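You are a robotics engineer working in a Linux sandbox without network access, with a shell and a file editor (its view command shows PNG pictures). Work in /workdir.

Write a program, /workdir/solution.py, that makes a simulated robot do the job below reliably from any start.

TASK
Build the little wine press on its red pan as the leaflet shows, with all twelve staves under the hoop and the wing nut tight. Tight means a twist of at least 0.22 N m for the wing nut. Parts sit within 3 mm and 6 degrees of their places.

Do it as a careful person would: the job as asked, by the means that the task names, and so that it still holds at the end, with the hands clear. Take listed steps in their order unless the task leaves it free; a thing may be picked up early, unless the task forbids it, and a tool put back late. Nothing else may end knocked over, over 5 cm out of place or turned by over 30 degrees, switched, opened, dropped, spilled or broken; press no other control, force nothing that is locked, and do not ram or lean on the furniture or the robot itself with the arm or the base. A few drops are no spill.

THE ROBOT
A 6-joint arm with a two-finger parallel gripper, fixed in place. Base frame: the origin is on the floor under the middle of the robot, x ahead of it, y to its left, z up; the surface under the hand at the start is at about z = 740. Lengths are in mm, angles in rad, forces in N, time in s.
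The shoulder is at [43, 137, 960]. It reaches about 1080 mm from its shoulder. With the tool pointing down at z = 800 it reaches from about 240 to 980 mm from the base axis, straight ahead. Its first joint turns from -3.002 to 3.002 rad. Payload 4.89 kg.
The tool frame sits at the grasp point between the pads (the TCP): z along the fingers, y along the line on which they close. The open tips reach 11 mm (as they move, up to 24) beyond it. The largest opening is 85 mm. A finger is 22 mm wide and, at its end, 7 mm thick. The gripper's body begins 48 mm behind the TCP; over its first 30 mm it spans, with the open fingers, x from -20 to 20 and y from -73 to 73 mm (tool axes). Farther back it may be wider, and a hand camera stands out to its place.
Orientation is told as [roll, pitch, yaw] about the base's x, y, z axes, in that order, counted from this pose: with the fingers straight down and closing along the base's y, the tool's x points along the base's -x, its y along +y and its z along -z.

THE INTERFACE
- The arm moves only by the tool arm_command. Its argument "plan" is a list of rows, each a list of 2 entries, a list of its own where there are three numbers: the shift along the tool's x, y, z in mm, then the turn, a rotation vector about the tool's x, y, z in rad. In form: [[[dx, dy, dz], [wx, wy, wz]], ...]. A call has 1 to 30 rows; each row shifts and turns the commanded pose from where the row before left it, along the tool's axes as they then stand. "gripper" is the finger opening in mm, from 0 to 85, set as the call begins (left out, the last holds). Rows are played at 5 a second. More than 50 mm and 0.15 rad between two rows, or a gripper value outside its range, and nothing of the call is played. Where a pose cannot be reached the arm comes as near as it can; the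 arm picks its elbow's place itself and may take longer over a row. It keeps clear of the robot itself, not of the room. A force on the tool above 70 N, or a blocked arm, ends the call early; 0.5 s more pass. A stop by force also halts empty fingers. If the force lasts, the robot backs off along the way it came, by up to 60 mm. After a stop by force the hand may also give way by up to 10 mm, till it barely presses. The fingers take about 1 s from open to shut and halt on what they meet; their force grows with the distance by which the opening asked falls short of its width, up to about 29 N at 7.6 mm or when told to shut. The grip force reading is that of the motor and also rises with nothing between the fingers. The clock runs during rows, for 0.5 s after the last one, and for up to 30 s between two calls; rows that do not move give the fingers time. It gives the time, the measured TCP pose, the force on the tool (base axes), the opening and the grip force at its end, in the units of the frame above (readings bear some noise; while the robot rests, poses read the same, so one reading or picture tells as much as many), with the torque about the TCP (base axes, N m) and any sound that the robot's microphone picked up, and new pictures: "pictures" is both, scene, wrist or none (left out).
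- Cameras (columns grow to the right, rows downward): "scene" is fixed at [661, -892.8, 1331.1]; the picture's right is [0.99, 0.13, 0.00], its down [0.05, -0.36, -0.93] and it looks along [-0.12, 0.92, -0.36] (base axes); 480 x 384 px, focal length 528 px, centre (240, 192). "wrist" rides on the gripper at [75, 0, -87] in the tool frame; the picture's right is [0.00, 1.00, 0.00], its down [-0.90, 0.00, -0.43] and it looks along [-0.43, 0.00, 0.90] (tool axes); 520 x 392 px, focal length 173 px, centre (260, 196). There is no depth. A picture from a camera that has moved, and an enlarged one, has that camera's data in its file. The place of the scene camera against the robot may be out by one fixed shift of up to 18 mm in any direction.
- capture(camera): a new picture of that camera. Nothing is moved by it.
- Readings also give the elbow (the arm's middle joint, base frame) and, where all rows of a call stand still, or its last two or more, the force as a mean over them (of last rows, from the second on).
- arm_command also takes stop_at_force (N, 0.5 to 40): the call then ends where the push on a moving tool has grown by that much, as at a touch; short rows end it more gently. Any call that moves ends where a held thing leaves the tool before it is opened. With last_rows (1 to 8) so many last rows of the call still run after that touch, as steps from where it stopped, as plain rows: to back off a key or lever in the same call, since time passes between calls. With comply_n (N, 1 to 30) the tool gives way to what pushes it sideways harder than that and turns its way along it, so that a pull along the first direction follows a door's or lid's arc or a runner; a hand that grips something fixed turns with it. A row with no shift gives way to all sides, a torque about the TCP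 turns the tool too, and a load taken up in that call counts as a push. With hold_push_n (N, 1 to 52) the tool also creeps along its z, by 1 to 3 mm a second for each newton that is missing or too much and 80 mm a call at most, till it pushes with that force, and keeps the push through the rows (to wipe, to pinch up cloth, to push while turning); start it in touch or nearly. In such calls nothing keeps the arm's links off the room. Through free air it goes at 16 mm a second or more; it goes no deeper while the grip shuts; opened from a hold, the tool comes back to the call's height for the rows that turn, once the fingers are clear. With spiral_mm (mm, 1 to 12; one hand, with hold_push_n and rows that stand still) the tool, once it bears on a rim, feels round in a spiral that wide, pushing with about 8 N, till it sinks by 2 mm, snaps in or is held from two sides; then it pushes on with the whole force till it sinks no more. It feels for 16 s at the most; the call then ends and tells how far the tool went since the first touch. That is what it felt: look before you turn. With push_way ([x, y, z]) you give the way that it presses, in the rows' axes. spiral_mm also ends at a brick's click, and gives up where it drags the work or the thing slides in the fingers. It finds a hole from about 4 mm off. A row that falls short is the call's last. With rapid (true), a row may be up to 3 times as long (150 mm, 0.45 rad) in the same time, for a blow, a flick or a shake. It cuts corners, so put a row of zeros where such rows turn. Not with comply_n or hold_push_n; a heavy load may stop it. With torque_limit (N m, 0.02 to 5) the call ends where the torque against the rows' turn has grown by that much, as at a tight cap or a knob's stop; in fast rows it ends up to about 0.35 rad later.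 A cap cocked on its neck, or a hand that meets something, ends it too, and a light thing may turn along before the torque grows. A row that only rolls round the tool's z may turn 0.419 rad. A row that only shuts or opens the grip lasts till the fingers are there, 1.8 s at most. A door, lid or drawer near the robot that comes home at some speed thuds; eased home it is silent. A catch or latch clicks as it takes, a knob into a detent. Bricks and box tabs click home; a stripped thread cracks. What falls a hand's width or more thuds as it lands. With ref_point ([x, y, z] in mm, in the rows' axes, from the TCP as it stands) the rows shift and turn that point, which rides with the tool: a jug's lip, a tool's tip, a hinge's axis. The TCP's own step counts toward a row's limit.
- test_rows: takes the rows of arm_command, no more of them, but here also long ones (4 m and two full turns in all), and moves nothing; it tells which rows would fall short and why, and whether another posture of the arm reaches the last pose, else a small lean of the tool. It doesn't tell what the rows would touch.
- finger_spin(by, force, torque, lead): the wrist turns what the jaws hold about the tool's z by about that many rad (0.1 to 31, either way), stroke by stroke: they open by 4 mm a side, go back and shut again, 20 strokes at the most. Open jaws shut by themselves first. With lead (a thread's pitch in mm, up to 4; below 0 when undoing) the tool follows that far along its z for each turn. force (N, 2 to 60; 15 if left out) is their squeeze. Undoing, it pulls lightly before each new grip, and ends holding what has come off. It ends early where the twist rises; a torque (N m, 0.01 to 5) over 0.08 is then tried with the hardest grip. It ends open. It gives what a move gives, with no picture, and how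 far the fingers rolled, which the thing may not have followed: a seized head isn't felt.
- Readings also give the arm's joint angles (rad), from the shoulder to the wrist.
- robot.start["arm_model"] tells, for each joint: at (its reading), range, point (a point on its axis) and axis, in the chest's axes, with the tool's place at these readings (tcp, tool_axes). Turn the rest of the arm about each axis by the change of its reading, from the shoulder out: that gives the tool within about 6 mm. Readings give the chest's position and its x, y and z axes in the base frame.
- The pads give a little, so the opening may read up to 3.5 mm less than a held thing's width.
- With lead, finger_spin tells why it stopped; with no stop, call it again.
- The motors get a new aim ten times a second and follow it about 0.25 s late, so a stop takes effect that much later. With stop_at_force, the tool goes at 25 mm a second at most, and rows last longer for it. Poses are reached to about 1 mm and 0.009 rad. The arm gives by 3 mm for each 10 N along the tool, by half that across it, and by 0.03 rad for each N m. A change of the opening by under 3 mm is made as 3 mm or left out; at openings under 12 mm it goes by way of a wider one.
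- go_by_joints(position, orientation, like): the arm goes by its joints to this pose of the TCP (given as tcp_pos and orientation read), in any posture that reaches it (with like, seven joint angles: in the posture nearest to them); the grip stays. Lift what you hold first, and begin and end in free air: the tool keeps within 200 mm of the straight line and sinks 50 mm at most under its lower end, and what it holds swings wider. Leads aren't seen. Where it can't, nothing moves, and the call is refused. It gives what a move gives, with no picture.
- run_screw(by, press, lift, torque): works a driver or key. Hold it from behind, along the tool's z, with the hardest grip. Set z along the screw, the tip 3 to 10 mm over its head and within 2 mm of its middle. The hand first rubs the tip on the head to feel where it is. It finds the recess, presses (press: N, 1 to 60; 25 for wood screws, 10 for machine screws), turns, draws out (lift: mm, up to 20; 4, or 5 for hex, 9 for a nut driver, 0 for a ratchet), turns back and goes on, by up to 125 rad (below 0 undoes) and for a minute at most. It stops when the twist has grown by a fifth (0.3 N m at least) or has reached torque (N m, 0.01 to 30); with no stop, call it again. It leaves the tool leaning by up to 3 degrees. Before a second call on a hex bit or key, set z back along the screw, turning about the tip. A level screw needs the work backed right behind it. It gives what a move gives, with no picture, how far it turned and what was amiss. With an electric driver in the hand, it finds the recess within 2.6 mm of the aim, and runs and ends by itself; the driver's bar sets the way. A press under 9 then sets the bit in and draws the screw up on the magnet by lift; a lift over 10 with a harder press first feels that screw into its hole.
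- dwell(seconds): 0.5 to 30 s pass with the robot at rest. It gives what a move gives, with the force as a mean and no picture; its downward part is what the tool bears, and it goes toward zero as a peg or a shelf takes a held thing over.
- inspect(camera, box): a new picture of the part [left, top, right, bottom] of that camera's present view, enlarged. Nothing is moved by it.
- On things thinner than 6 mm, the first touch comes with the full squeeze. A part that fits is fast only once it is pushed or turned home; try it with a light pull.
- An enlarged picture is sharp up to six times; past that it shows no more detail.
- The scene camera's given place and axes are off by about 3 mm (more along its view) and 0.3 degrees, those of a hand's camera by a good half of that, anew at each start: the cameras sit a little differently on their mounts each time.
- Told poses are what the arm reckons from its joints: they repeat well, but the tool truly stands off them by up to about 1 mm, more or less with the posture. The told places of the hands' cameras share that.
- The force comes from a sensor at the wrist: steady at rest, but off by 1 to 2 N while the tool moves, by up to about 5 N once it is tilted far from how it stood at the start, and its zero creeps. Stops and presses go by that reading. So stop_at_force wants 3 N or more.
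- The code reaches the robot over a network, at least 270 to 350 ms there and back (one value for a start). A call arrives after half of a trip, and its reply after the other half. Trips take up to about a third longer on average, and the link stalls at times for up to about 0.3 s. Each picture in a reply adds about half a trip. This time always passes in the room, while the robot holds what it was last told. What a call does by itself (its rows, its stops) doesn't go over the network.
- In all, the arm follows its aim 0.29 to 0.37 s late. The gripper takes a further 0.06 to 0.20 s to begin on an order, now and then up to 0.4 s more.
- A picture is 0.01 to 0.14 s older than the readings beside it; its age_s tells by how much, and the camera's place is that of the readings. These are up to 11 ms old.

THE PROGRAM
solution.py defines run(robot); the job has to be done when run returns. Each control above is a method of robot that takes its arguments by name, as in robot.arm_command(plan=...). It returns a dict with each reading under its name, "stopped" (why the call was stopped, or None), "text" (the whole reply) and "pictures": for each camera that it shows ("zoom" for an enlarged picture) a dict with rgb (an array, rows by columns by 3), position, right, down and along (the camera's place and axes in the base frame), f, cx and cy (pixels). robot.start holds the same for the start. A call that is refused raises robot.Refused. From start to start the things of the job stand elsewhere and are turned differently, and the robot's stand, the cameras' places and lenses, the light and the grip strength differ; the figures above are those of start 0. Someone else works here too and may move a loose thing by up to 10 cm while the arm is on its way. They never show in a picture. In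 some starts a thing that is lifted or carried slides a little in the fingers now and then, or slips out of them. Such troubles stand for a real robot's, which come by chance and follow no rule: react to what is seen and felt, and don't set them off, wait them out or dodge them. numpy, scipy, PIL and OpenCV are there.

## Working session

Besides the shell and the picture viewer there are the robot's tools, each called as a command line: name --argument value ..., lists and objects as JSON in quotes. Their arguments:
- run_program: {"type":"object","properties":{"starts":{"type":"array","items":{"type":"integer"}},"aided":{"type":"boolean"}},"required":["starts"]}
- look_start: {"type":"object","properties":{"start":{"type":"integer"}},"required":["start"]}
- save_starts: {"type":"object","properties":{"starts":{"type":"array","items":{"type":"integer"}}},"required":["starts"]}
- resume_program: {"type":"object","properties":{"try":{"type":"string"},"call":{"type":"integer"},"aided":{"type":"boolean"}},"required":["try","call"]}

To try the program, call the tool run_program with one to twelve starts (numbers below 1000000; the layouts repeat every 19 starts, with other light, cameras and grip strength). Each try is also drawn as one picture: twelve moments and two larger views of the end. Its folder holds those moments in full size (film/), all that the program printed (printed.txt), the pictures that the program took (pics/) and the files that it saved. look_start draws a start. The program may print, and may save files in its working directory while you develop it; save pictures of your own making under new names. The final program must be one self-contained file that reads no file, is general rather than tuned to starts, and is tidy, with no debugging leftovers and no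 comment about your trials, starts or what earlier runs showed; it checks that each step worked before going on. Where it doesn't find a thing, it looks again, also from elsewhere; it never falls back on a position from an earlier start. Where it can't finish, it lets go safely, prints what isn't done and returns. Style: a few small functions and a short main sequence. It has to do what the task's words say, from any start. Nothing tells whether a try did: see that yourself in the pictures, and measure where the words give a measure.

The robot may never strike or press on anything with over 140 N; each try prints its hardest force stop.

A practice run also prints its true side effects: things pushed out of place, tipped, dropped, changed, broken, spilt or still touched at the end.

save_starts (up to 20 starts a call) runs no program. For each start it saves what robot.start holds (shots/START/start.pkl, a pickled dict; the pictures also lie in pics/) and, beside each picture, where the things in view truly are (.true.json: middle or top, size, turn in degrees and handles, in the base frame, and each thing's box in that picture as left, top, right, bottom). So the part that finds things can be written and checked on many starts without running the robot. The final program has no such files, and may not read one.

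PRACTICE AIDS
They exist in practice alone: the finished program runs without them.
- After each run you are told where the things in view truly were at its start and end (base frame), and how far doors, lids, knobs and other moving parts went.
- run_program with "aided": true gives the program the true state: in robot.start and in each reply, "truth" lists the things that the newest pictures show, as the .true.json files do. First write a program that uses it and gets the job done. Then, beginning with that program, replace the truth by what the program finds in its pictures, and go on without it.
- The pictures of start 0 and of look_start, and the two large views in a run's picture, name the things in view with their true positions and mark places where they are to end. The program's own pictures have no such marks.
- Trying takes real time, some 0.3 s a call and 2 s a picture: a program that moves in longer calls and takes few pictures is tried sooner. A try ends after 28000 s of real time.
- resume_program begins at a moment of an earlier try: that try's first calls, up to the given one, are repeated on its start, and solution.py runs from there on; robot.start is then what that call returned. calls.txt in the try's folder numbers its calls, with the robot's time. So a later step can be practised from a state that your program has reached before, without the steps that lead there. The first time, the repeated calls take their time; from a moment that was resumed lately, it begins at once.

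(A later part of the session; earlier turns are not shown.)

run_program --starts '[156,157,158,159,160,161,162,163,164,165,166,167]'

```text
start 156: the program ran to its end; ended at 1122 s after 441 calls; force stops 0; side effects: none; picture: runs/040_start156/film.png
truly, at the start (base frame, mm): press pan middle [279.0, -452.0, 810.0], turned 122.0 degrees; oak stave middle [640.0, -238.0, 792.0], turned -132.0 degrees; oak stave middle [597.0, -286.0, 792.0], turned -132.0 degrees; oak stave middle [553.0, -334.0, 792.0], turned -132.0 degrees; oak stave middle [510.0, -382.0, 792.0], turned -132.0 degrees; oak stave middle [592.0, -194.0, 792.0], turned -132.0 degrees; oak stave middle [548.0, -242.0, 792.0], turned -132.0 degrees; oak stave middle [505.0, -291.0, 792.0], turned -132.0 degrees; oak stave middle [461.0, -339.0, 792.0], turned -132.0 degrees; oak stave middle [544.0, -151.0, 792.0], turned -132.0 degrees; oak stave middle [500.0, -199.0, 792.0], turned -132.0 degrees; oak stave middle [457.0, -247.0, 792.0], turned -132.0 degrees; oak stave middle [413.0, -295.0, 792.0], turned -132.0 degrees; half-moon board middle [20.0, -543.0, 766.0], turned 149.0 degrees; pale block middle [609.0, -124.0, 755.0], turned 133.0 degrees; half-moon board middle [-105.0, -683.0, 766.0], turned -151.0 degrees
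truly, at the end (base frame, mm): press pan middle [279.0, -452.0, 810.0], turned 122.0 degrees; oak stave middle [264.0, -400.0, 817.0], turned -178.0 degrees; oak stave middle [326.0, -458.0, 817.0], turned 92.0 degrees; oak stave middle [269.0, -520.0, 817.0], turned 2.0 degrees; oak stave middle [206.0, -462.0, 817.0], turned -88.0 degrees; oak stave middle [294.0, -407.0, 817.0], turned 152.0 degrees; oak stave middle [319.0, -488.0, 817.0], turned 62.0 degrees; oak stave middle [238.0, -513.0, 817.0], turned -28.0 degrees; oak stave middle [213.0, -432.0, 817.0], turned -118.0 degrees; oak stave middle [317.0, -428.0, 817.0], turned 122.0 degrees; oak stave middle [298.0, -510.0, 817.0], turned 32.0 degrees; oak stave middle [215.0, -492.0, 817.0], turned -58.0 degrees; oak stave middle [234.0, -409.0, 817.0], turned -148.0 degrees; half-moon board middle [245.0, -474.0, 791.0], turned 122.0 degrees; pale block middle [252.0, -438.0, 812.0], turned -57.0 degrees; half-moon board middle [288.0, -446.0, 791.0], turned -58.0 degrees
The wing nut is tight, at 0.46 N m.

start 157: the program ran to its end; ended at 1232 s after 469 calls; force stops 0; side effects: none; picture: runs/040_start157/film.png
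truly, at the start (base frame, mm): press pan middle [541.0, 371.0, 810.0], turned -67.0 degrees; oak stave middle [363.0, 745.0, 792.0], turned -46.0 degrees; oak stave middle [408.0, 698.0, 792.0], turned -46.0 degrees; oak stave middle [453.0, 652.0, 792.0], turned -46.0 degrees; oak stave middle [498.0, 605.0, 792.0], turned -46.0 degrees; oak stave middle [316.0, 700.0, 792.0], turned -46.0 degrees; oak stave middle [361.0, 653.0, 792.0], turned -46.0 degrees; oak stave middle [407.0, 606.0, 792.0], turned -46.0 degrees; oak stave middle [452.0, 560.0, 792.0], turned -46.0 degrees; oak stave middle [270.0, 655.0, 792.0], turned -46.0 degrees; oak stave middle [315.0, 608.0, 792.0], turned -46.0 degrees; oak stave middle [360.0, 561.0, 792.0], turned -46.0 degrees; oak stave middle [405.0, 515.0, 792.0], turned -46.0 degrees; half-moon board middle [651.0, 144.0, 766.0], turned -45.0 degrees; pale block middle [148.0, 583.0, 759.0], turned 8.0 degrees; half-moon board middle [755.0, -37.0, 764.0], turned 97.0 degrees
truly, at the end (base frame, mm): press pan middle [541.0, 371.0, 810.0], turned -67.0 degrees; oak stave middle [547.0, 318.0, 817.0], turned 172.0 degrees; oak stave middle [495.0, 385.0, 817.0], turned -97.0 degrees; oak stave middle [563.0, 437.0, 817.0], turned 173.0 degrees; oak stave middle [615.0, 369.0, 817.0], turned 84.0 degrees; oak stave middle [519.0, 329.0, 817.0], turned 143.0 degrees; oak stave middle [507.0, 414.0, 817.0], turned -128.0 degrees; oak stave middle [592.0, 425.0, 817.0], turned 143.0 degrees; oak stave middle [603.0, 340.0, 817.0], turned 52.0 degrees; oak stave middle [532.0, 433.0, 817.0], turned -158.0 degrees; oak stave middle [611.0, 400.0, 817.0], turned -67.0 degrees; oak stave middle [578.0, 321.0, 817.0], turned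 23.0 degrees; half-moon board middle [580.0, 388.0, 791.0], turned -67.0 degrees; pale block middle [566.0, 353.0, 812.0], turned -67.0 degrees; half-moon board middle [532.0, 368.0, 791.0], turned 113.0 degrees; pale block middle [544.0, 402.0, 812.0], turned -67.0 degrees
The wing nut is tight, at 0.46 N m.

start 158: the program ran to its end; ended at 1310 s after 490 calls; force stops 0; side effects: none; picture: runs/040_start158/film.png
truly, at the start (base frame, mm): press pan middle [625.0, -182.0, 810.0], turned -97.0 degrees; oak stave middle [753.0, 217.0, 792.0], turned -93.0 degrees; oak stave middle [750.0, 152.0, 792.0], turned -93.0 degrees; oak stave middle [747.0, 87.0, 792.0], turned -93.0 degrees; oak stave middle [744.0, 22.0, 792.0], turned -93.0 degrees; oak stave middle [689.0, 220.0, 792.0], turned -93.0 degrees; oak stave middle [685.0, 155.0, 792.0], turned -93.0 degrees; oak stave middle [682.0, 90.0, 792.0], turned -93.0 degrees; oak stave middle [679.0, 25.0, 792.0], turned -93.0 degrees; oak stave middle [624.0, 223.0, 792.0], turned -93.0 degrees; oak stave middle [621.0, 158.0, 792.0], turned -93.0 degrees; oak stave middle [617.0, 93.0, 792.0], turned -93.0 degrees; oak stave middle [614.0, 28.0, 792.0], turned -93.0 degrees; half-moon board middle [520.0, -425.0, 766.0], turned -92.0 degrees; pale block middle [604.0, 282.0, 749.0], turned -72.0 degrees; half-moon board middle [472.0, -595.0, 766.0], turned -111.0 degrees
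truly, at the end (base frame, mm): press pan middle [625.0, -182.0, 810.0], turned -97.0 degrees; oak stave middle [604.0, -232.0, 817.0], turned 143.0 degrees; oak stave middle [676.0, -136.0, 817.0], turned -37.0 degrees; oak stave middle [688.0, -221.0, 817.0], turned 53.0 degrees; oak stave middle [581.0, -177.0, 817.0], turned 83.0 degrees; oak stave middle [647.0, -124.0, 817.0], turned 173.0 degrees; oak stave middle [700.0, -191.0, 817.0], turned -97.0 degrees; oak stave middle [633.0, -243.0, 817.0], turned -7.0 degrees; oak stave middle [585.0, -208.0, 817.0], turned 113.0 degrees; oak stave middle [617.0, -129.0, 817.0], turned -157.0 degrees; oak stave middle [695.0, -161.0, 817.0], turned -67.0 degrees; oak stave middle [663.0, -240.0, 817.0], turned 23.0 degrees; half-moon board middle [667.0, -188.0, 791.0], turned -97.0 degrees; pale block middle [637.0, -211.0, 812.0], turned 83.0 degrees; half-moon board middle [613.0, -181.0, 791.0], turned 83.0 degrees; pale block middle [644.0, -158.0, 812.0], turned -97.0 degrees
red plate: it is no longer there; trying again
brass washer: the fingers find no room round it; trying again
The wing nut is tight, at 0.48 N m.

start 159: the program ran to its end; ended at 1333 s after 501 calls; force stops 0; side effects: none; picture: runs/040_start159/film.png
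truly, at the start (base frame, mm): press pan middle [516.0, 462.0, 810.0], turned 126.0 degrees; oak stave middle [320.0, 859.0, 792.0], turned -44.0 degrees; oak stave middle [367.0, 814.0, 792.0], turned -44.0 degrees; oak stave middle [414.0, 769.0, 792.0], turned -44.0 degrees; oak stave middle [460.0, 723.0, 792.0], turned -44.0 degrees; oak stave middle [275.0, 813.0, 792.0], turned -44.0 degrees; oak stave middle [322.0, 767.0, 792.0], turned -44.0 degrees; oak stave middle [368.0, 722.0, 792.0], turned -44.0 degrees; oak stave middle [415.0, 677.0, 792.0], turned -44.0 degrees; oak stave middle [230.0, 766.0, 792.0], turned -44.0 degrees; oak stave middle [277.0, 721.0, 792.0], turned -44.0 degrees; oak stave middle [323.0, 675.0, 792.0], turned -44.0 degrees; oak stave middle [370.0, 630.0, 792.0], turned -44.0 degrees; half-moon board middle [666.0, 176.0, 766.0], turned -32.0 degrees; pale block middle [220.0, 708.0, 759.0], turned -114.0 degrees; half-moon board middle [722.0, 80.0, 766.0], turned 62.0 degrees
truly, at the end (base frame, mm): press pan middle [516.0, 462.0, 810.0], turned 126.0 degrees; oak stave middle [499.0, 513.0, 817.0], turned -174.0 degrees; oak stave middle [564.0, 459.0, 817.0], turned -84.0 degrees; oak stave middle [511.0, 394.0, 817.0], turned -174.0 degrees; oak stave middle [530.0, 508.0, 817.0], turned 156.0 degrees; oak stave middle [559.0, 428.0, 817.0], turned -114.0 degrees; oak stave middle [480.0, 399.0, 817.0], turned 156.0 degrees; oak stave middle [450.0, 478.0, 817.0], turned -114.0 degrees; oak stave middle [553.0, 488.0, 817.0], turned 126.0 degrees; oak stave middle [540.0, 405.0, 817.0], turned -144.0 degrees; oak stave middle [456.0, 418.0, 817.0], turned 126.0 degrees; oak stave middle [469.0, 503.0, 817.0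], turned -144.0 degrees; half-moon board middle [483.0, 437.0, 791.0], turned 126.0 degrees; pale block middle [490.0, 475.0, 812.0], turned 126.0 degrees; half-moon board middle [526.0, 469.0, 791.0], turned -54.0 degrees; pale block middle [521.0, 432.0, 812.0], turned -54.0 degrees
red plate: it is no longer there; trying again
The wing nut is tight, at 0.43 N m.

start 160: the program ran to its end; ended at 626 s after 269 calls; force stops 0; side effects: none; picture: runs/040_start160/film.png
truly, at the start (base frame, mm): press pan middle [487.0, 458.0, 810.0], turned 88.0 degrees; oak stave middle [294.0, 832.0, 792.0], turned -44.0 degrees; oak stave middle [340.0, 786.0, 792.0], turned -44.0 degrees; oak stave middle [387.0, 741.0, 792.0], turned -44.0 degrees; oak stave middle [433.0, 695.0, 792.0], turned -44.0 degrees; oak stave middle [248.0, 785.0, 792.0], turned -44.0 degrees; oak stave middle [295.0, 740.0, 792.0], turned -44.0 degrees; oak stave middle [341.0, 694.0, 792.0], turned -44.0 degrees; oak stave middle [388.0, 649.0, 792.0], turned -44.0 degrees; oak stave middle [203.0, 739.0, 792.0], turned -44.0 degrees; oak stave middle [249.0, 693.0, 792.0], turned -44.0 degrees; oak stave middle [296.0, 648.0, 792.0], turned -44.0 degrees; oak stave middle [342.0, 602.0, 792.0], turned -44.0 degrees; half-moon board middle [571.0, 172.0, 766.0], turned -19.0 degrees; pale block middle [120.0, 656.0, 759.0], turned -62.0 degrees; half-moon board middle [667.0, 98.0, 766.0], turned -76.0 degrees
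truly, at the end (base frame, mm): press pan middle [486.0, 457.0, 810.0], turned 88.0 degrees; oak stave middle [294.0, 832.0, 792.0], turned -44.0 degrees; oak stave middle [340.0, 786.0, 792.0], turned -44.0 degrees; oak stave middle [387.0, 741.0, 792.0], turned -44.0 degrees; oak stave middle [433.0, 695.0, 792.0], turned -44.0 degrees; oak stave middle [248.0, 785.0, 792.0], turned -44.0 degrees; oak stave middle [295.0, 740.0, 792.0], turned -44.0 degrees; oak stave middle [341.0, 694.0, 792.0], turned -44.0 degrees; oak stave middle [388.0, 649.0, 792.0], turned -44.0 degrees; oak stave middle [203.0, 739.0, 792.0], turned -44.0 degrees; oak stave middle [249.0, 693.0, 792.0], turned -44.0 degrees; oak stave middle [296.0, 648.0, 792.0], turned -44.0 degrees; oak stave middle [342.0, 602.0, 792.0], turned -44.0 degrees; half-moon board middle [444.0, 457.0, 791.0], turned 90.0 degrees; pale block middle [120.0, 656.0, 759.0], turned -62.0 degrees; half-moon board middle [259.0, 569.0, 766.0], turned -120.0 degrees
half-moon board: the fingers find no room round it; trying again
half-moon board: the part slipped out of the fingers; trying again
Stopped: the half-moon board could not be put in its place. Not done: 2 x half-moon board, 2 x pale block, red plate, 12 x oak stave, hoop, brass washer, wing nut, tightening the wing nut.

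start 161: the program ran to its end; ended at 1478 s after 580 calls; force stops 0; side effects: none; picture: runs/040_start161/film.png
truly, at the start (base frame, mm): press pan middle [595.0, -16.0, 810.0], turned -76.0 degrees; oak stave middle [728.0, 390.0, 792.0], turned -86.0 degrees; oak stave middle [733.0, 326.0, 792.0], turned -86.0 degrees; oak stave middle [738.0, 261.0, 792.0], turned -86.0 degrees; oak stave middle [743.0, 196.0, 792.0], turned -86.0 degrees; oak stave middle [663.0, 385.0, 792.0], turned -86.0 degrees; oak stave middle [668.0, 321.0, 792.0], turned -86.0 degrees; oak stave middle [673.0, 256.0, 792.0], turned -86.0 degrees; oak stave middle [678.0, 191.0, 792.0], turned -86.0 degrees; oak stave middle [598.0, 381.0, 792.0], turned -86.0 degrees; oak stave middle [603.0, 316.0, 792.0], turned -86.0 degrees; oak stave middle [608.0, 251.0, 792.0], turned -86.0 degrees; oak stave middle [613.0, 186.0, 792.0], turned -86.0 degrees; half-moon board middle [465.0, -296.0, 766.0], turned 11.0 degrees; pale block middle [500.0, 438.0, 749.0], turned -98.0 degrees; half-moon board middle [491.0, -454.0, 766.0], turned 153.0 degrees
truly, at the end (base frame, mm): press pan middle [595.0, -16.0, 810.0], turned -76.0 degrees; oak stave middle [593.0, -70.0, 817.0], turned 164.0 degrees; oak stave middle [552.0, 5.0, 817.0], turned -106.0 degrees; oak stave middle [627.0, 45.0, 817.0], turned 165.0 degrees; oak stave middle [667.0, -29.0, 817.0], turned -106.0 degrees; oak stave middle [569.0, 31.0, 817.0], turned -136.0 degrees; oak stave middle [653.0, 29.0, 817.0], turned 134.0 degrees; oak stave middle [651.0, -56.0, 817.0], turned -135.0 degrees; oak stave middle [552.0, -26.0, 817.0], turned 104.0 degrees; oak stave middle [596.0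, 46.0, 817.0], turned -166.0 degrees; oak stave middle [668.0, 2.0, 817.0], turned 104.0 degrees; oak stave middle [624.0, -70.0, 817.0], turned -166.0 degrees; half-moon board middle [635.0, -6.0, 791.0], turned -76.0 degrees; pale block middle [617.0, -39.0, 812.0], turned -76.0 degrees; half-moon board middle [584.0, -19.0, 791.0], turned 104.0 degrees; pale block middle [605.0, 14.0, 812.0], turned -76.0 degrees
pale block: the part slipped out of the fingers; trying again
oak stave: the part slipped out of the fingers; trying again
brass washer: it does not come away in the fingers; trying again
wing nut: the part slipped out of the fingers; trying again
The wing nut is tight, at 0.43 N m.

start 162: the program ran to its end; ended at 1180 s after 470 calls; force stops 0; side effects: none; picture: runs/040_start162/film.png
truly, at the start (base frame, mm): press pan middle [698.0, -170.0, 810.0], turned -33.0 degrees; oak stave middle [850.0, 224.0, 792.0], turned -90.0 degrees; oak stave middle [850.0, 159.0, 792.0], turned -90.0 degrees; oak stave middle [850.0, 94.0, 792.0], turned -90.0 degrees; oak stave middle [850.0, 29.0, 792.0], turned -90.0 degrees; oak stave middle [785.0, 224.0, 792.0], turned -90.0 degrees; oak stave middle [785.0, 159.0, 792.0], turned -90.0 degrees; oak stave middle [785.0, 94.0, 792.0], turned -90.0 degrees; oak stave middle [785.0, 29.0, 792.0], turned -90.0 degrees; oak stave middle [720.0, 224.0, 792.0], turned -90.0 degrees; oak stave middle [720.0, 159.0, 792.0], turned -90.0 degrees; oak stave middle [720.0, 94.0, 792.0], turned -90.0 degrees; oak stave middle [720.0, 29.0, 792.0], turned -90.0 degrees; half-moon board middle [631.0, -423.0, 766.0], turned 16.0 degrees; pale block middle [594.0, 131.0, 759.0], turned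 -44.0 degrees; half-moon board middle [612.0, -538.0, 766.0], turned -90.0 degrees
truly, at the end (base frame, mm): press pan middle [698.0, -171.0, 810.0], turned -33.0 degrees; oak stave middle [734.0, -212.0, 817.0], turned -153.0 degrees; oak stave middle [653.0, -185.0, 817.0], turned 117.0 degrees; oak stave middle [679.0, -105.0, 817.0], turned 27.0 degrees; oak stave middle [760.0, -132.0, 817.0], turned -63.0 degrees; oak stave middle [703.0, -218.0, 817.0], turned 177.0 degrees; oak stave middle [646.0, -155.0, 817.0], turned 87.0 degrees; oak stave middle [710.0, -98.0, 817.0], turned -3.0 degrees; oak stave middle [766.0, -161.0, 817.0], turned -93.0 degrees; oak stave middle [673.0, -208.0, 817.0], turned 147.0 degrees; oak stave middle [656.0, -125.0, 817.0], turned -123.0 degrees; oak stave middle [739.0, -108.0, 817.0], turned -33.0 degrees; oak stave middle [756.0, -191.0, 817.0], turned 57.0 degrees; half-moon board middle [721.0, -136.0, 791.0], turned -33.0 degrees; pale block middle [684.0, -144.0, 812.0], turned -33.0 degrees; half-moon board middle [692.0, -181.0, 791.0], turned 147.0 degrees
wing nut: it is no longer there; trying again
The wing nut is tight, at 0.43 N m.

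start 163: the program ran to its end; ended at 1138 s after 440 calls; force stops 0; side effects: none; picture: runs/040_start163/film.png
truly, at the start (base frame, mm): press pan middle [470.0, -487.0, 810.0], turned -125.0 degrees; oak stave middle [818.0, -266.0, 792.0], turned -134.0 degrees; oak stave middle [773.0, -313.0, 792.0], turned -134.0 degrees; oak stave middle [728.0, -359.0, 792.0], turned -134.0 degrees; oak stave middle [683.0, -406.0, 792.0], turned -134.0 degrees; oak stave middle [771.0, -221.0, 792.0], turned -134.0 degrees; oak stave middle [726.0, -267.0, 792.0], turned -134.0 degrees; oak stave middle [681.0, -314.0, 792.0], turned -134.0 degrees; oak stave middle [636.0, -361.0, 792.0], turned -134.0 degrees; oak stave middle [725.0, -175.0, 792.0], turned -134.0 degrees; oak stave middle [679.0, -222.0, 792.0], turned -134.0 degrees; oak stave middle [634.0, -269.0, 792.0], turned -134.0 degrees; oak stave middle [589.0, -316.0, 792.0], turned -134.0 degrees; half-moon board middle [223.0, -632.0, 766.0], turned 111.0 degrees; pale block middle [600.0, -237.0, 759.0], turned -73.0 degrees; half-moon board middle [72.0, -672.0, 766.0], turned -166.0 degrees
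truly, at the end (base frame, mm): press pan middle [470.0, -487.0, 810.0], turned -125.0 degrees; oak stave middle [427.0, -520.0, 817.0], turned 114.0 degrees; oak stave middle [456.0, -441.0, 817.0], turned -155.0 degrees; oak stave middle [536.0, -470.0, 817.0], turned 114.0 degrees; oak stave middle [506.0, -550.0, 817.0], turned -155.0 degrees; oak stave middle [433.0, -460.0, 817.0], turned 54.0 degrees; oak stave middle [516.0, -446.0, 817.0], turned 145.0 degrees; oak stave middle [530.0, -530.0, 817.0], turned 55.0 degrees; oak stave middle [447.0, -544.0, 817.0], turned 145.0 degrees; oak stave middle [422.0, -490.0, 817.0], turned 85.0 degrees; oak stave middle [487.0, -436.0, 817.0], turned 175.0 degrees; oak stave middle [542.0, -501.0, 817.0], turned 85.0 degrees; oak stave middle [476.0, -555.0, 817.0], turned 175.0 degrees; half-moon board middle [503.0, -511.0, 791.0], turned -125.0 degrees; pale block middle [497.0, -473.0, 812.0], turned -124.0 degrees; half-moon board middle [460.0, -480.0, 791.0], turned 55.0 degrees
The wing nut is tight, at 0.46 N m.

start 164: the program ran to its end; ended at 1063 s after 427 calls; force stops 0; side effects: none; picture: runs/040_start164/film.png
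truly, at the start (base frame, mm): press pan middle [607.0, -224.0, 810.0], turned -22.0 degrees; oak stave middle [950.0, -10.0, 792.0], turned -137.0 degrees; oak stave middle [903.0, -54.0, 792.0], turned -137.0 degrees; oak stave middle [855.0, -99.0, 792.0], turned -137.0 degrees; oak stave middle [808.0, -143.0, 792.0], turned -137.0 degrees; oak stave middle [906.0, 38.0, 792.0], turned -137.0 degrees; oak stave middle [858.0, -7.0, 792.0], turned -137.0 degrees; oak stave middle [811.0, -51.0, 792.0], turned -137.0 degrees; oak stave middle [763.0, -96.0, 792.0], turned -137.0 degrees; oak stave middle [861.0, 85.0, 792.0], turned -137.0 degrees; oak stave middle [814.0, 41.0, 792.0], turned -137.0 degrees; oak stave middle [766.0, -4.0, 792.0], turned -137.0 degrees; oak stave middle [719.0, -48.0, 792.0], turned -137.0 degrees; half-moon board middle [350.0, -289.0, 766.0], turned -137.0 degrees; pale block middle [794.0, 77.0, 759.0], turned -54.0 degrees; half-moon board middle [169.0, -403.0, 764.0], turned -11.0 degrees
truly, at the end (base frame, mm): press pan middle [607.0, -223.0, 810.0], turned -22.0 degrees; oak stave middle [649.0, -257.0, 817.0], turned -142.0 degrees; oak stave middle [565.0, -247.0, 817.0], turned 127.0 degrees; oak stave middle [575.0, -162.0, 817.0], turned -142.0 degrees; oak stave middle [660.0, -173.0, 817.0], turned 128.0 degrees; oak stave middle [590.0, -266.0, 817.0], turned 158.0 degrees; oak stave middle [557.0, -187.0, 817.0], turned 68.0 degrees; oak stave middle [636.0, -154.0, 817.0], turned 158.0 degrees; oak stave middle [668.0, -232.0, 817.0], turned 68.0 degrees; oak stave middle [620.0, -269.0, 817.0], turned -172.0 degrees; oak stave middle [553.0, -217.0, 817.0], turned 98.0 degrees; oak stave middle [605.0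, -150.0, 817.0], turned -172.0 degrees; oak stave middle [672.0, -202.0, 817.0], turned 98.0 degrees; half-moon board middle [623.0, -185.0, 791.0], turned -22.0 degrees; pale block middle [638.0, -220.0, 812.0], turned 158.0 degrees; half-moon board middle [603.0, -234.0, 791.0], turned 158.0 degrees
The wing nut is tight, at 0.42 N m.

start 165: the program ran to its end; ended at 1073 s after 425 calls; force stops 0; side effects: none; picture: runs/040_start165/film.png
truly, at the start (base frame, mm): press pan middle [623.0, -300.0, 810.0], turned -54.0 degrees; oak stave middle [965.0, -90.0, 792.0], turned -138.0 degrees; oak stave middle [917.0, -133.0, 792.0], turned -138.0 degrees; oak stave middle [869.0, -177.0, 792.0], turned -138.0 degrees; oak stave middle [821.0, -221.0, 792.0], turned -138.0 degrees; oak stave middle [922.0, -41.0, 792.0], turned -138.0 degrees; oak stave middle [874.0, -85.0, 792.0], turned -138.0 degrees; oak stave middle [825.0, -129.0, 792.0], turned -138.0 degrees; oak stave middle [777.0, -173.0, 792.0], turned -138.0 degrees; oak stave middle [878.0, 7.0, 792.0], turned -138.0 degrees; oak stave middle [830.0, -37.0, 792.0], turned -138.0 degrees; oak stave middle [782.0, -81.0, 792.0], turned -138.0 degrees; oak stave middle [734.0, -124.0, 792.0], turned -138.0 degrees; half-moon board middle [281.0, -410.0, 766.0], turned 128.0 degrees; pale block middle [770.0, 124.0, 758.0], turned -117.0 degrees; half-moon board middle [202.0, -455.0, 766.0], turned 131.0 degrees
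truly, at the end (base frame, mm): press pan middle [623.0, -300.0, 810.0], turned -54.0 degrees; oak stave middle [641.0, -351.0, 817.0], turned -174.0 degrees; oak stave middle [629.0, -232.0, 817.0], turned -175.0 degrees; oak stave middle [695.0, -285.0, 817.0], turned 95.0 degrees; oak stave middle [586.0, -327.0, 817.0], turned 126.0 degrees; oak stave middle [600.0, -243.0, 817.0], turned -144.0 degrees; oak stave middle [684.0, -256.0, 817.0], turned 126.0 degrees; oak stave middle [670.0, -341.0, 817.0], turned -144.0 degrees; oak stave middle [610.0, -347.0, 817.0], turned 156.0 degrees; oak stave middle [581.0, -267.0, 817.0], turned 66.0 degrees; oak stave middle [660.0, -237.0, 817.0], turned 156.0 degrees; oak stave middle [689.0, -316.0, 817.0], turned 66.0 degrees; half-moon board middle [656.0, -277.0, 791.0], turned -54.0 degrees; pale block middle [651.0, -314.0, 812.0], turned 126.0 degrees; half-moon board middle [614.0, -307.0, 791.0], turned 126.0 degrees; pale block middle [620.0, -271.0, 812.0], turned -54.0 degrees
The wing nut is tight, at 0.59 N m.

start 166: the program ran to its end; ended at 1119 s after 431 calls; force stops 0; side effects: none; picture: runs/040_start166/film.png
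truly, at the start (base frame, mm): press pan middle [579.0, 330.0, 810.0], turned 63.0 degrees; oak stave middle [401.0, 734.0, 792.0], turned -46.0 degrees; oak stave middle [446.0, 687.0, 792.0], turned -46.0 degrees; oak stave middle [491.0, 641.0, 792.0], turned -46.0 degrees; oak stave middle [537.0, 594.0, 792.0], turned -46.0 degrees; oak stave middle [354.0, 688.0, 792.0], turned -46.0 degrees; oak stave middle [399.0, 642.0, 792.0], turned -46.0 degrees; oak stave middle [445.0, 595.0, 792.0], turned -46.0 degrees; oak stave middle [490.0, 549.0, 792.0], turned -46.0 degrees; oak stave middle [307.0, 643.0, 792.0], turned -46.0 degrees; oak stave middle [353.0, 597.0, 792.0], turned -46.0 degrees; oak stave middle [398.0, 550.0, 792.0], turned -46.0 degrees; oak stave middle [443.0, 503.0, 792.0], turned -46.0 degrees; half-moon board middle [663.0, 83.0, 766.0], turned -174.0 degrees; pale block middle [336.0, 508.0, 759.0], turned -28.0 degrees; half-moon board middle [810.0, -40.0, 766.0], turned 105.0 degrees
truly, at the end (base frame, mm): press pan middle [579.0, 330.0, 810.0], turned 63.0 degrees; oak stave middle [616.0, 369.0, 817.0], turned 123.0 degrees; oak stave middle [599.0, 285.0, 817.0], turned -147.0 degrees; oak stave middle [515.0, 303.0, 817.0], turned 123.0 degrees; oak stave middle [533.0, 386.0, 817.0], turned 33.0 degrees; oak stave middle [626.0, 339.0, 817.0], turned -87.0 degrees; oak stave middle [569.0, 276.0, 817.0], turned -177.0 degrees; oak stave middle [506.0, 333.0, 817.0], turned -87.0 degrees; oak stave middle [563.0, 396.0, 817.0], turned 3.0 degrees; oak stave middle [619.0, 309.0, 817.0], turned -117.0 degrees; oak stave middle [539.0, 282.0, 817.0], turned 153.0 degrees; oak stave middle [513.0, 364.0, 817.0], turned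 -117.0 degrees; oak stave middle [594.0, 390.0, 817.0], turned -27.0 degrees; half-moon board middle [541.0, 348.0, 791.0], turned 63.0 degrees; pale block middle [554.0, 312.0, 812.0], turned -117.0 degrees; half-moon board middle [590.0, 324.0, 791.0], turned -117.0 degrees
The wing nut is tight, at 0.47 N m.

start 167: the program ran to its end; ended at 1269 s after 484 calls; force stops 0; side effects: none; picture: runs/040_start167/film.png
truly, at the start (base frame, mm): press pan middle [665.0, -72.0, 810.0], turned -120.0 degrees; oak stave middle [850.0, 324.0, 792.0], turned -90.0 degrees; oak stave middle [850.0, 259.0, 792.0], turned -90.0 degrees; oak stave middle [850.0, 194.0, 792.0], turned -90.0 degrees; oak stave middle [850.0, 129.0, 792.0], turned -90.0 degrees; oak stave middle [785.0, 324.0, 792.0], turned -90.0 degrees; oak stave middle [785.0, 259.0, 792.0], turned -90.0 degrees; oak stave middle [785.0, 194.0, 792.0], turned -90.0 degrees; oak stave middle [785.0, 129.0, 792.0], turned -90.0 degrees; oak stave middle [720.0, 324.0, 792.0], turned -90.0 degrees; oak stave middle [720.0, 259.0, 792.0], turned -90.0 degrees; oak stave middle [720.0, 194.0, 792.0], turned -90.0 degrees; oak stave middle [720.0, 129.0, 792.0], turned -90.0 degrees; half-moon board middle [590.0, -323.0, 766.0], turned -86.0 degrees; pale block middle [879.0, 386.0, 749.0], turned 72.0 degrees; half-moon board middle [598.0, -453.0, 766.0], turned -86.0 degrees
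truly, at the end (base frame, mm): press pan middle [665.0, -72.0, 810.0], turned -120.0 degrees; oak stave middle [648.0, -27.0, 817.0], turned -150.0 degrees; oak stave middle [730.0, -49.0, 817.0], turned 120.0 degrees; oak stave middle [708.0, -131.0, 817.0], turned 30.0 degrees; oak stave middle [618.0, -80.0, 817.0], turned 90.0 degrees; oak stave middle [677.0, -19.0, 817.0], turned -180.0 degrees; oak stave middle [738.0, -79.0, 817.0], turned 90.0 degrees; oak stave middle [678.0, -139.0, 817.0], turned 0.0 degrees; oak stave middle [625.0, -49.0, 817.0], turned -120.0 degrees; oak stave middle [707.0, -27.0, 817.0], turned 150.0 degrees; oak stave middle [729.0, -109.0, 817.0], turned -120.0 degrees; oak stave middle [648.0, -131.0, 817.0], turned -30.0 degrees; half-moon board middle [701.0, -93.0, 791.0], turned -120.0 degrees; pale block middle [665.0, -104.0, 812.0], turned -176.0 degrees; half-moon board middle [655.0, -66.0, 791.0], turned 60.0 degrees; pale block middle [691.0, -56.0, 812.0], turned 61.0 degrees
The wing nut is tight, at 0.47 N m.
```

```bash
cd /workdir && ls runs | tail -15 && ls runs/040_start160 && cat runs/040_start160/printed.txt && cmp solution.py tmp/final_040.py && echo same
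```

```text
038_start155
039_start152
039_start154
040_start156
040_start157
040_start158
040_start159
040_start160
040_start161
040_start162
040_start163
040_start164
040_start165
040_start166
040_start167
calls.txt
film
film.png
pics
printed.txt
solution.py
half-moon board: the fingers find no room round it; trying again
half-moon board: the part slipped out of the fingers; trying again
Stopped: the half-moon board could not be put in its place. Not done: 2 x half-moon board, 2 x pale block, red plate, 12 x oak stave, hoop, brass washer, wing nut, tightening the wing nut.
same
```

```bash
cd /workdir; wc -l src/*.py
```

```text
  204 src/a_geo.py
  145 src/b_parts.py
  162 src/c_fit.py
  141 src/d_find.py
  179 src/e_arm.py
   60 src/f_pan.py
  202 src/g_bench.py
   99 src/h_plan.py
  381 src/i_work.py
 1573 total
```

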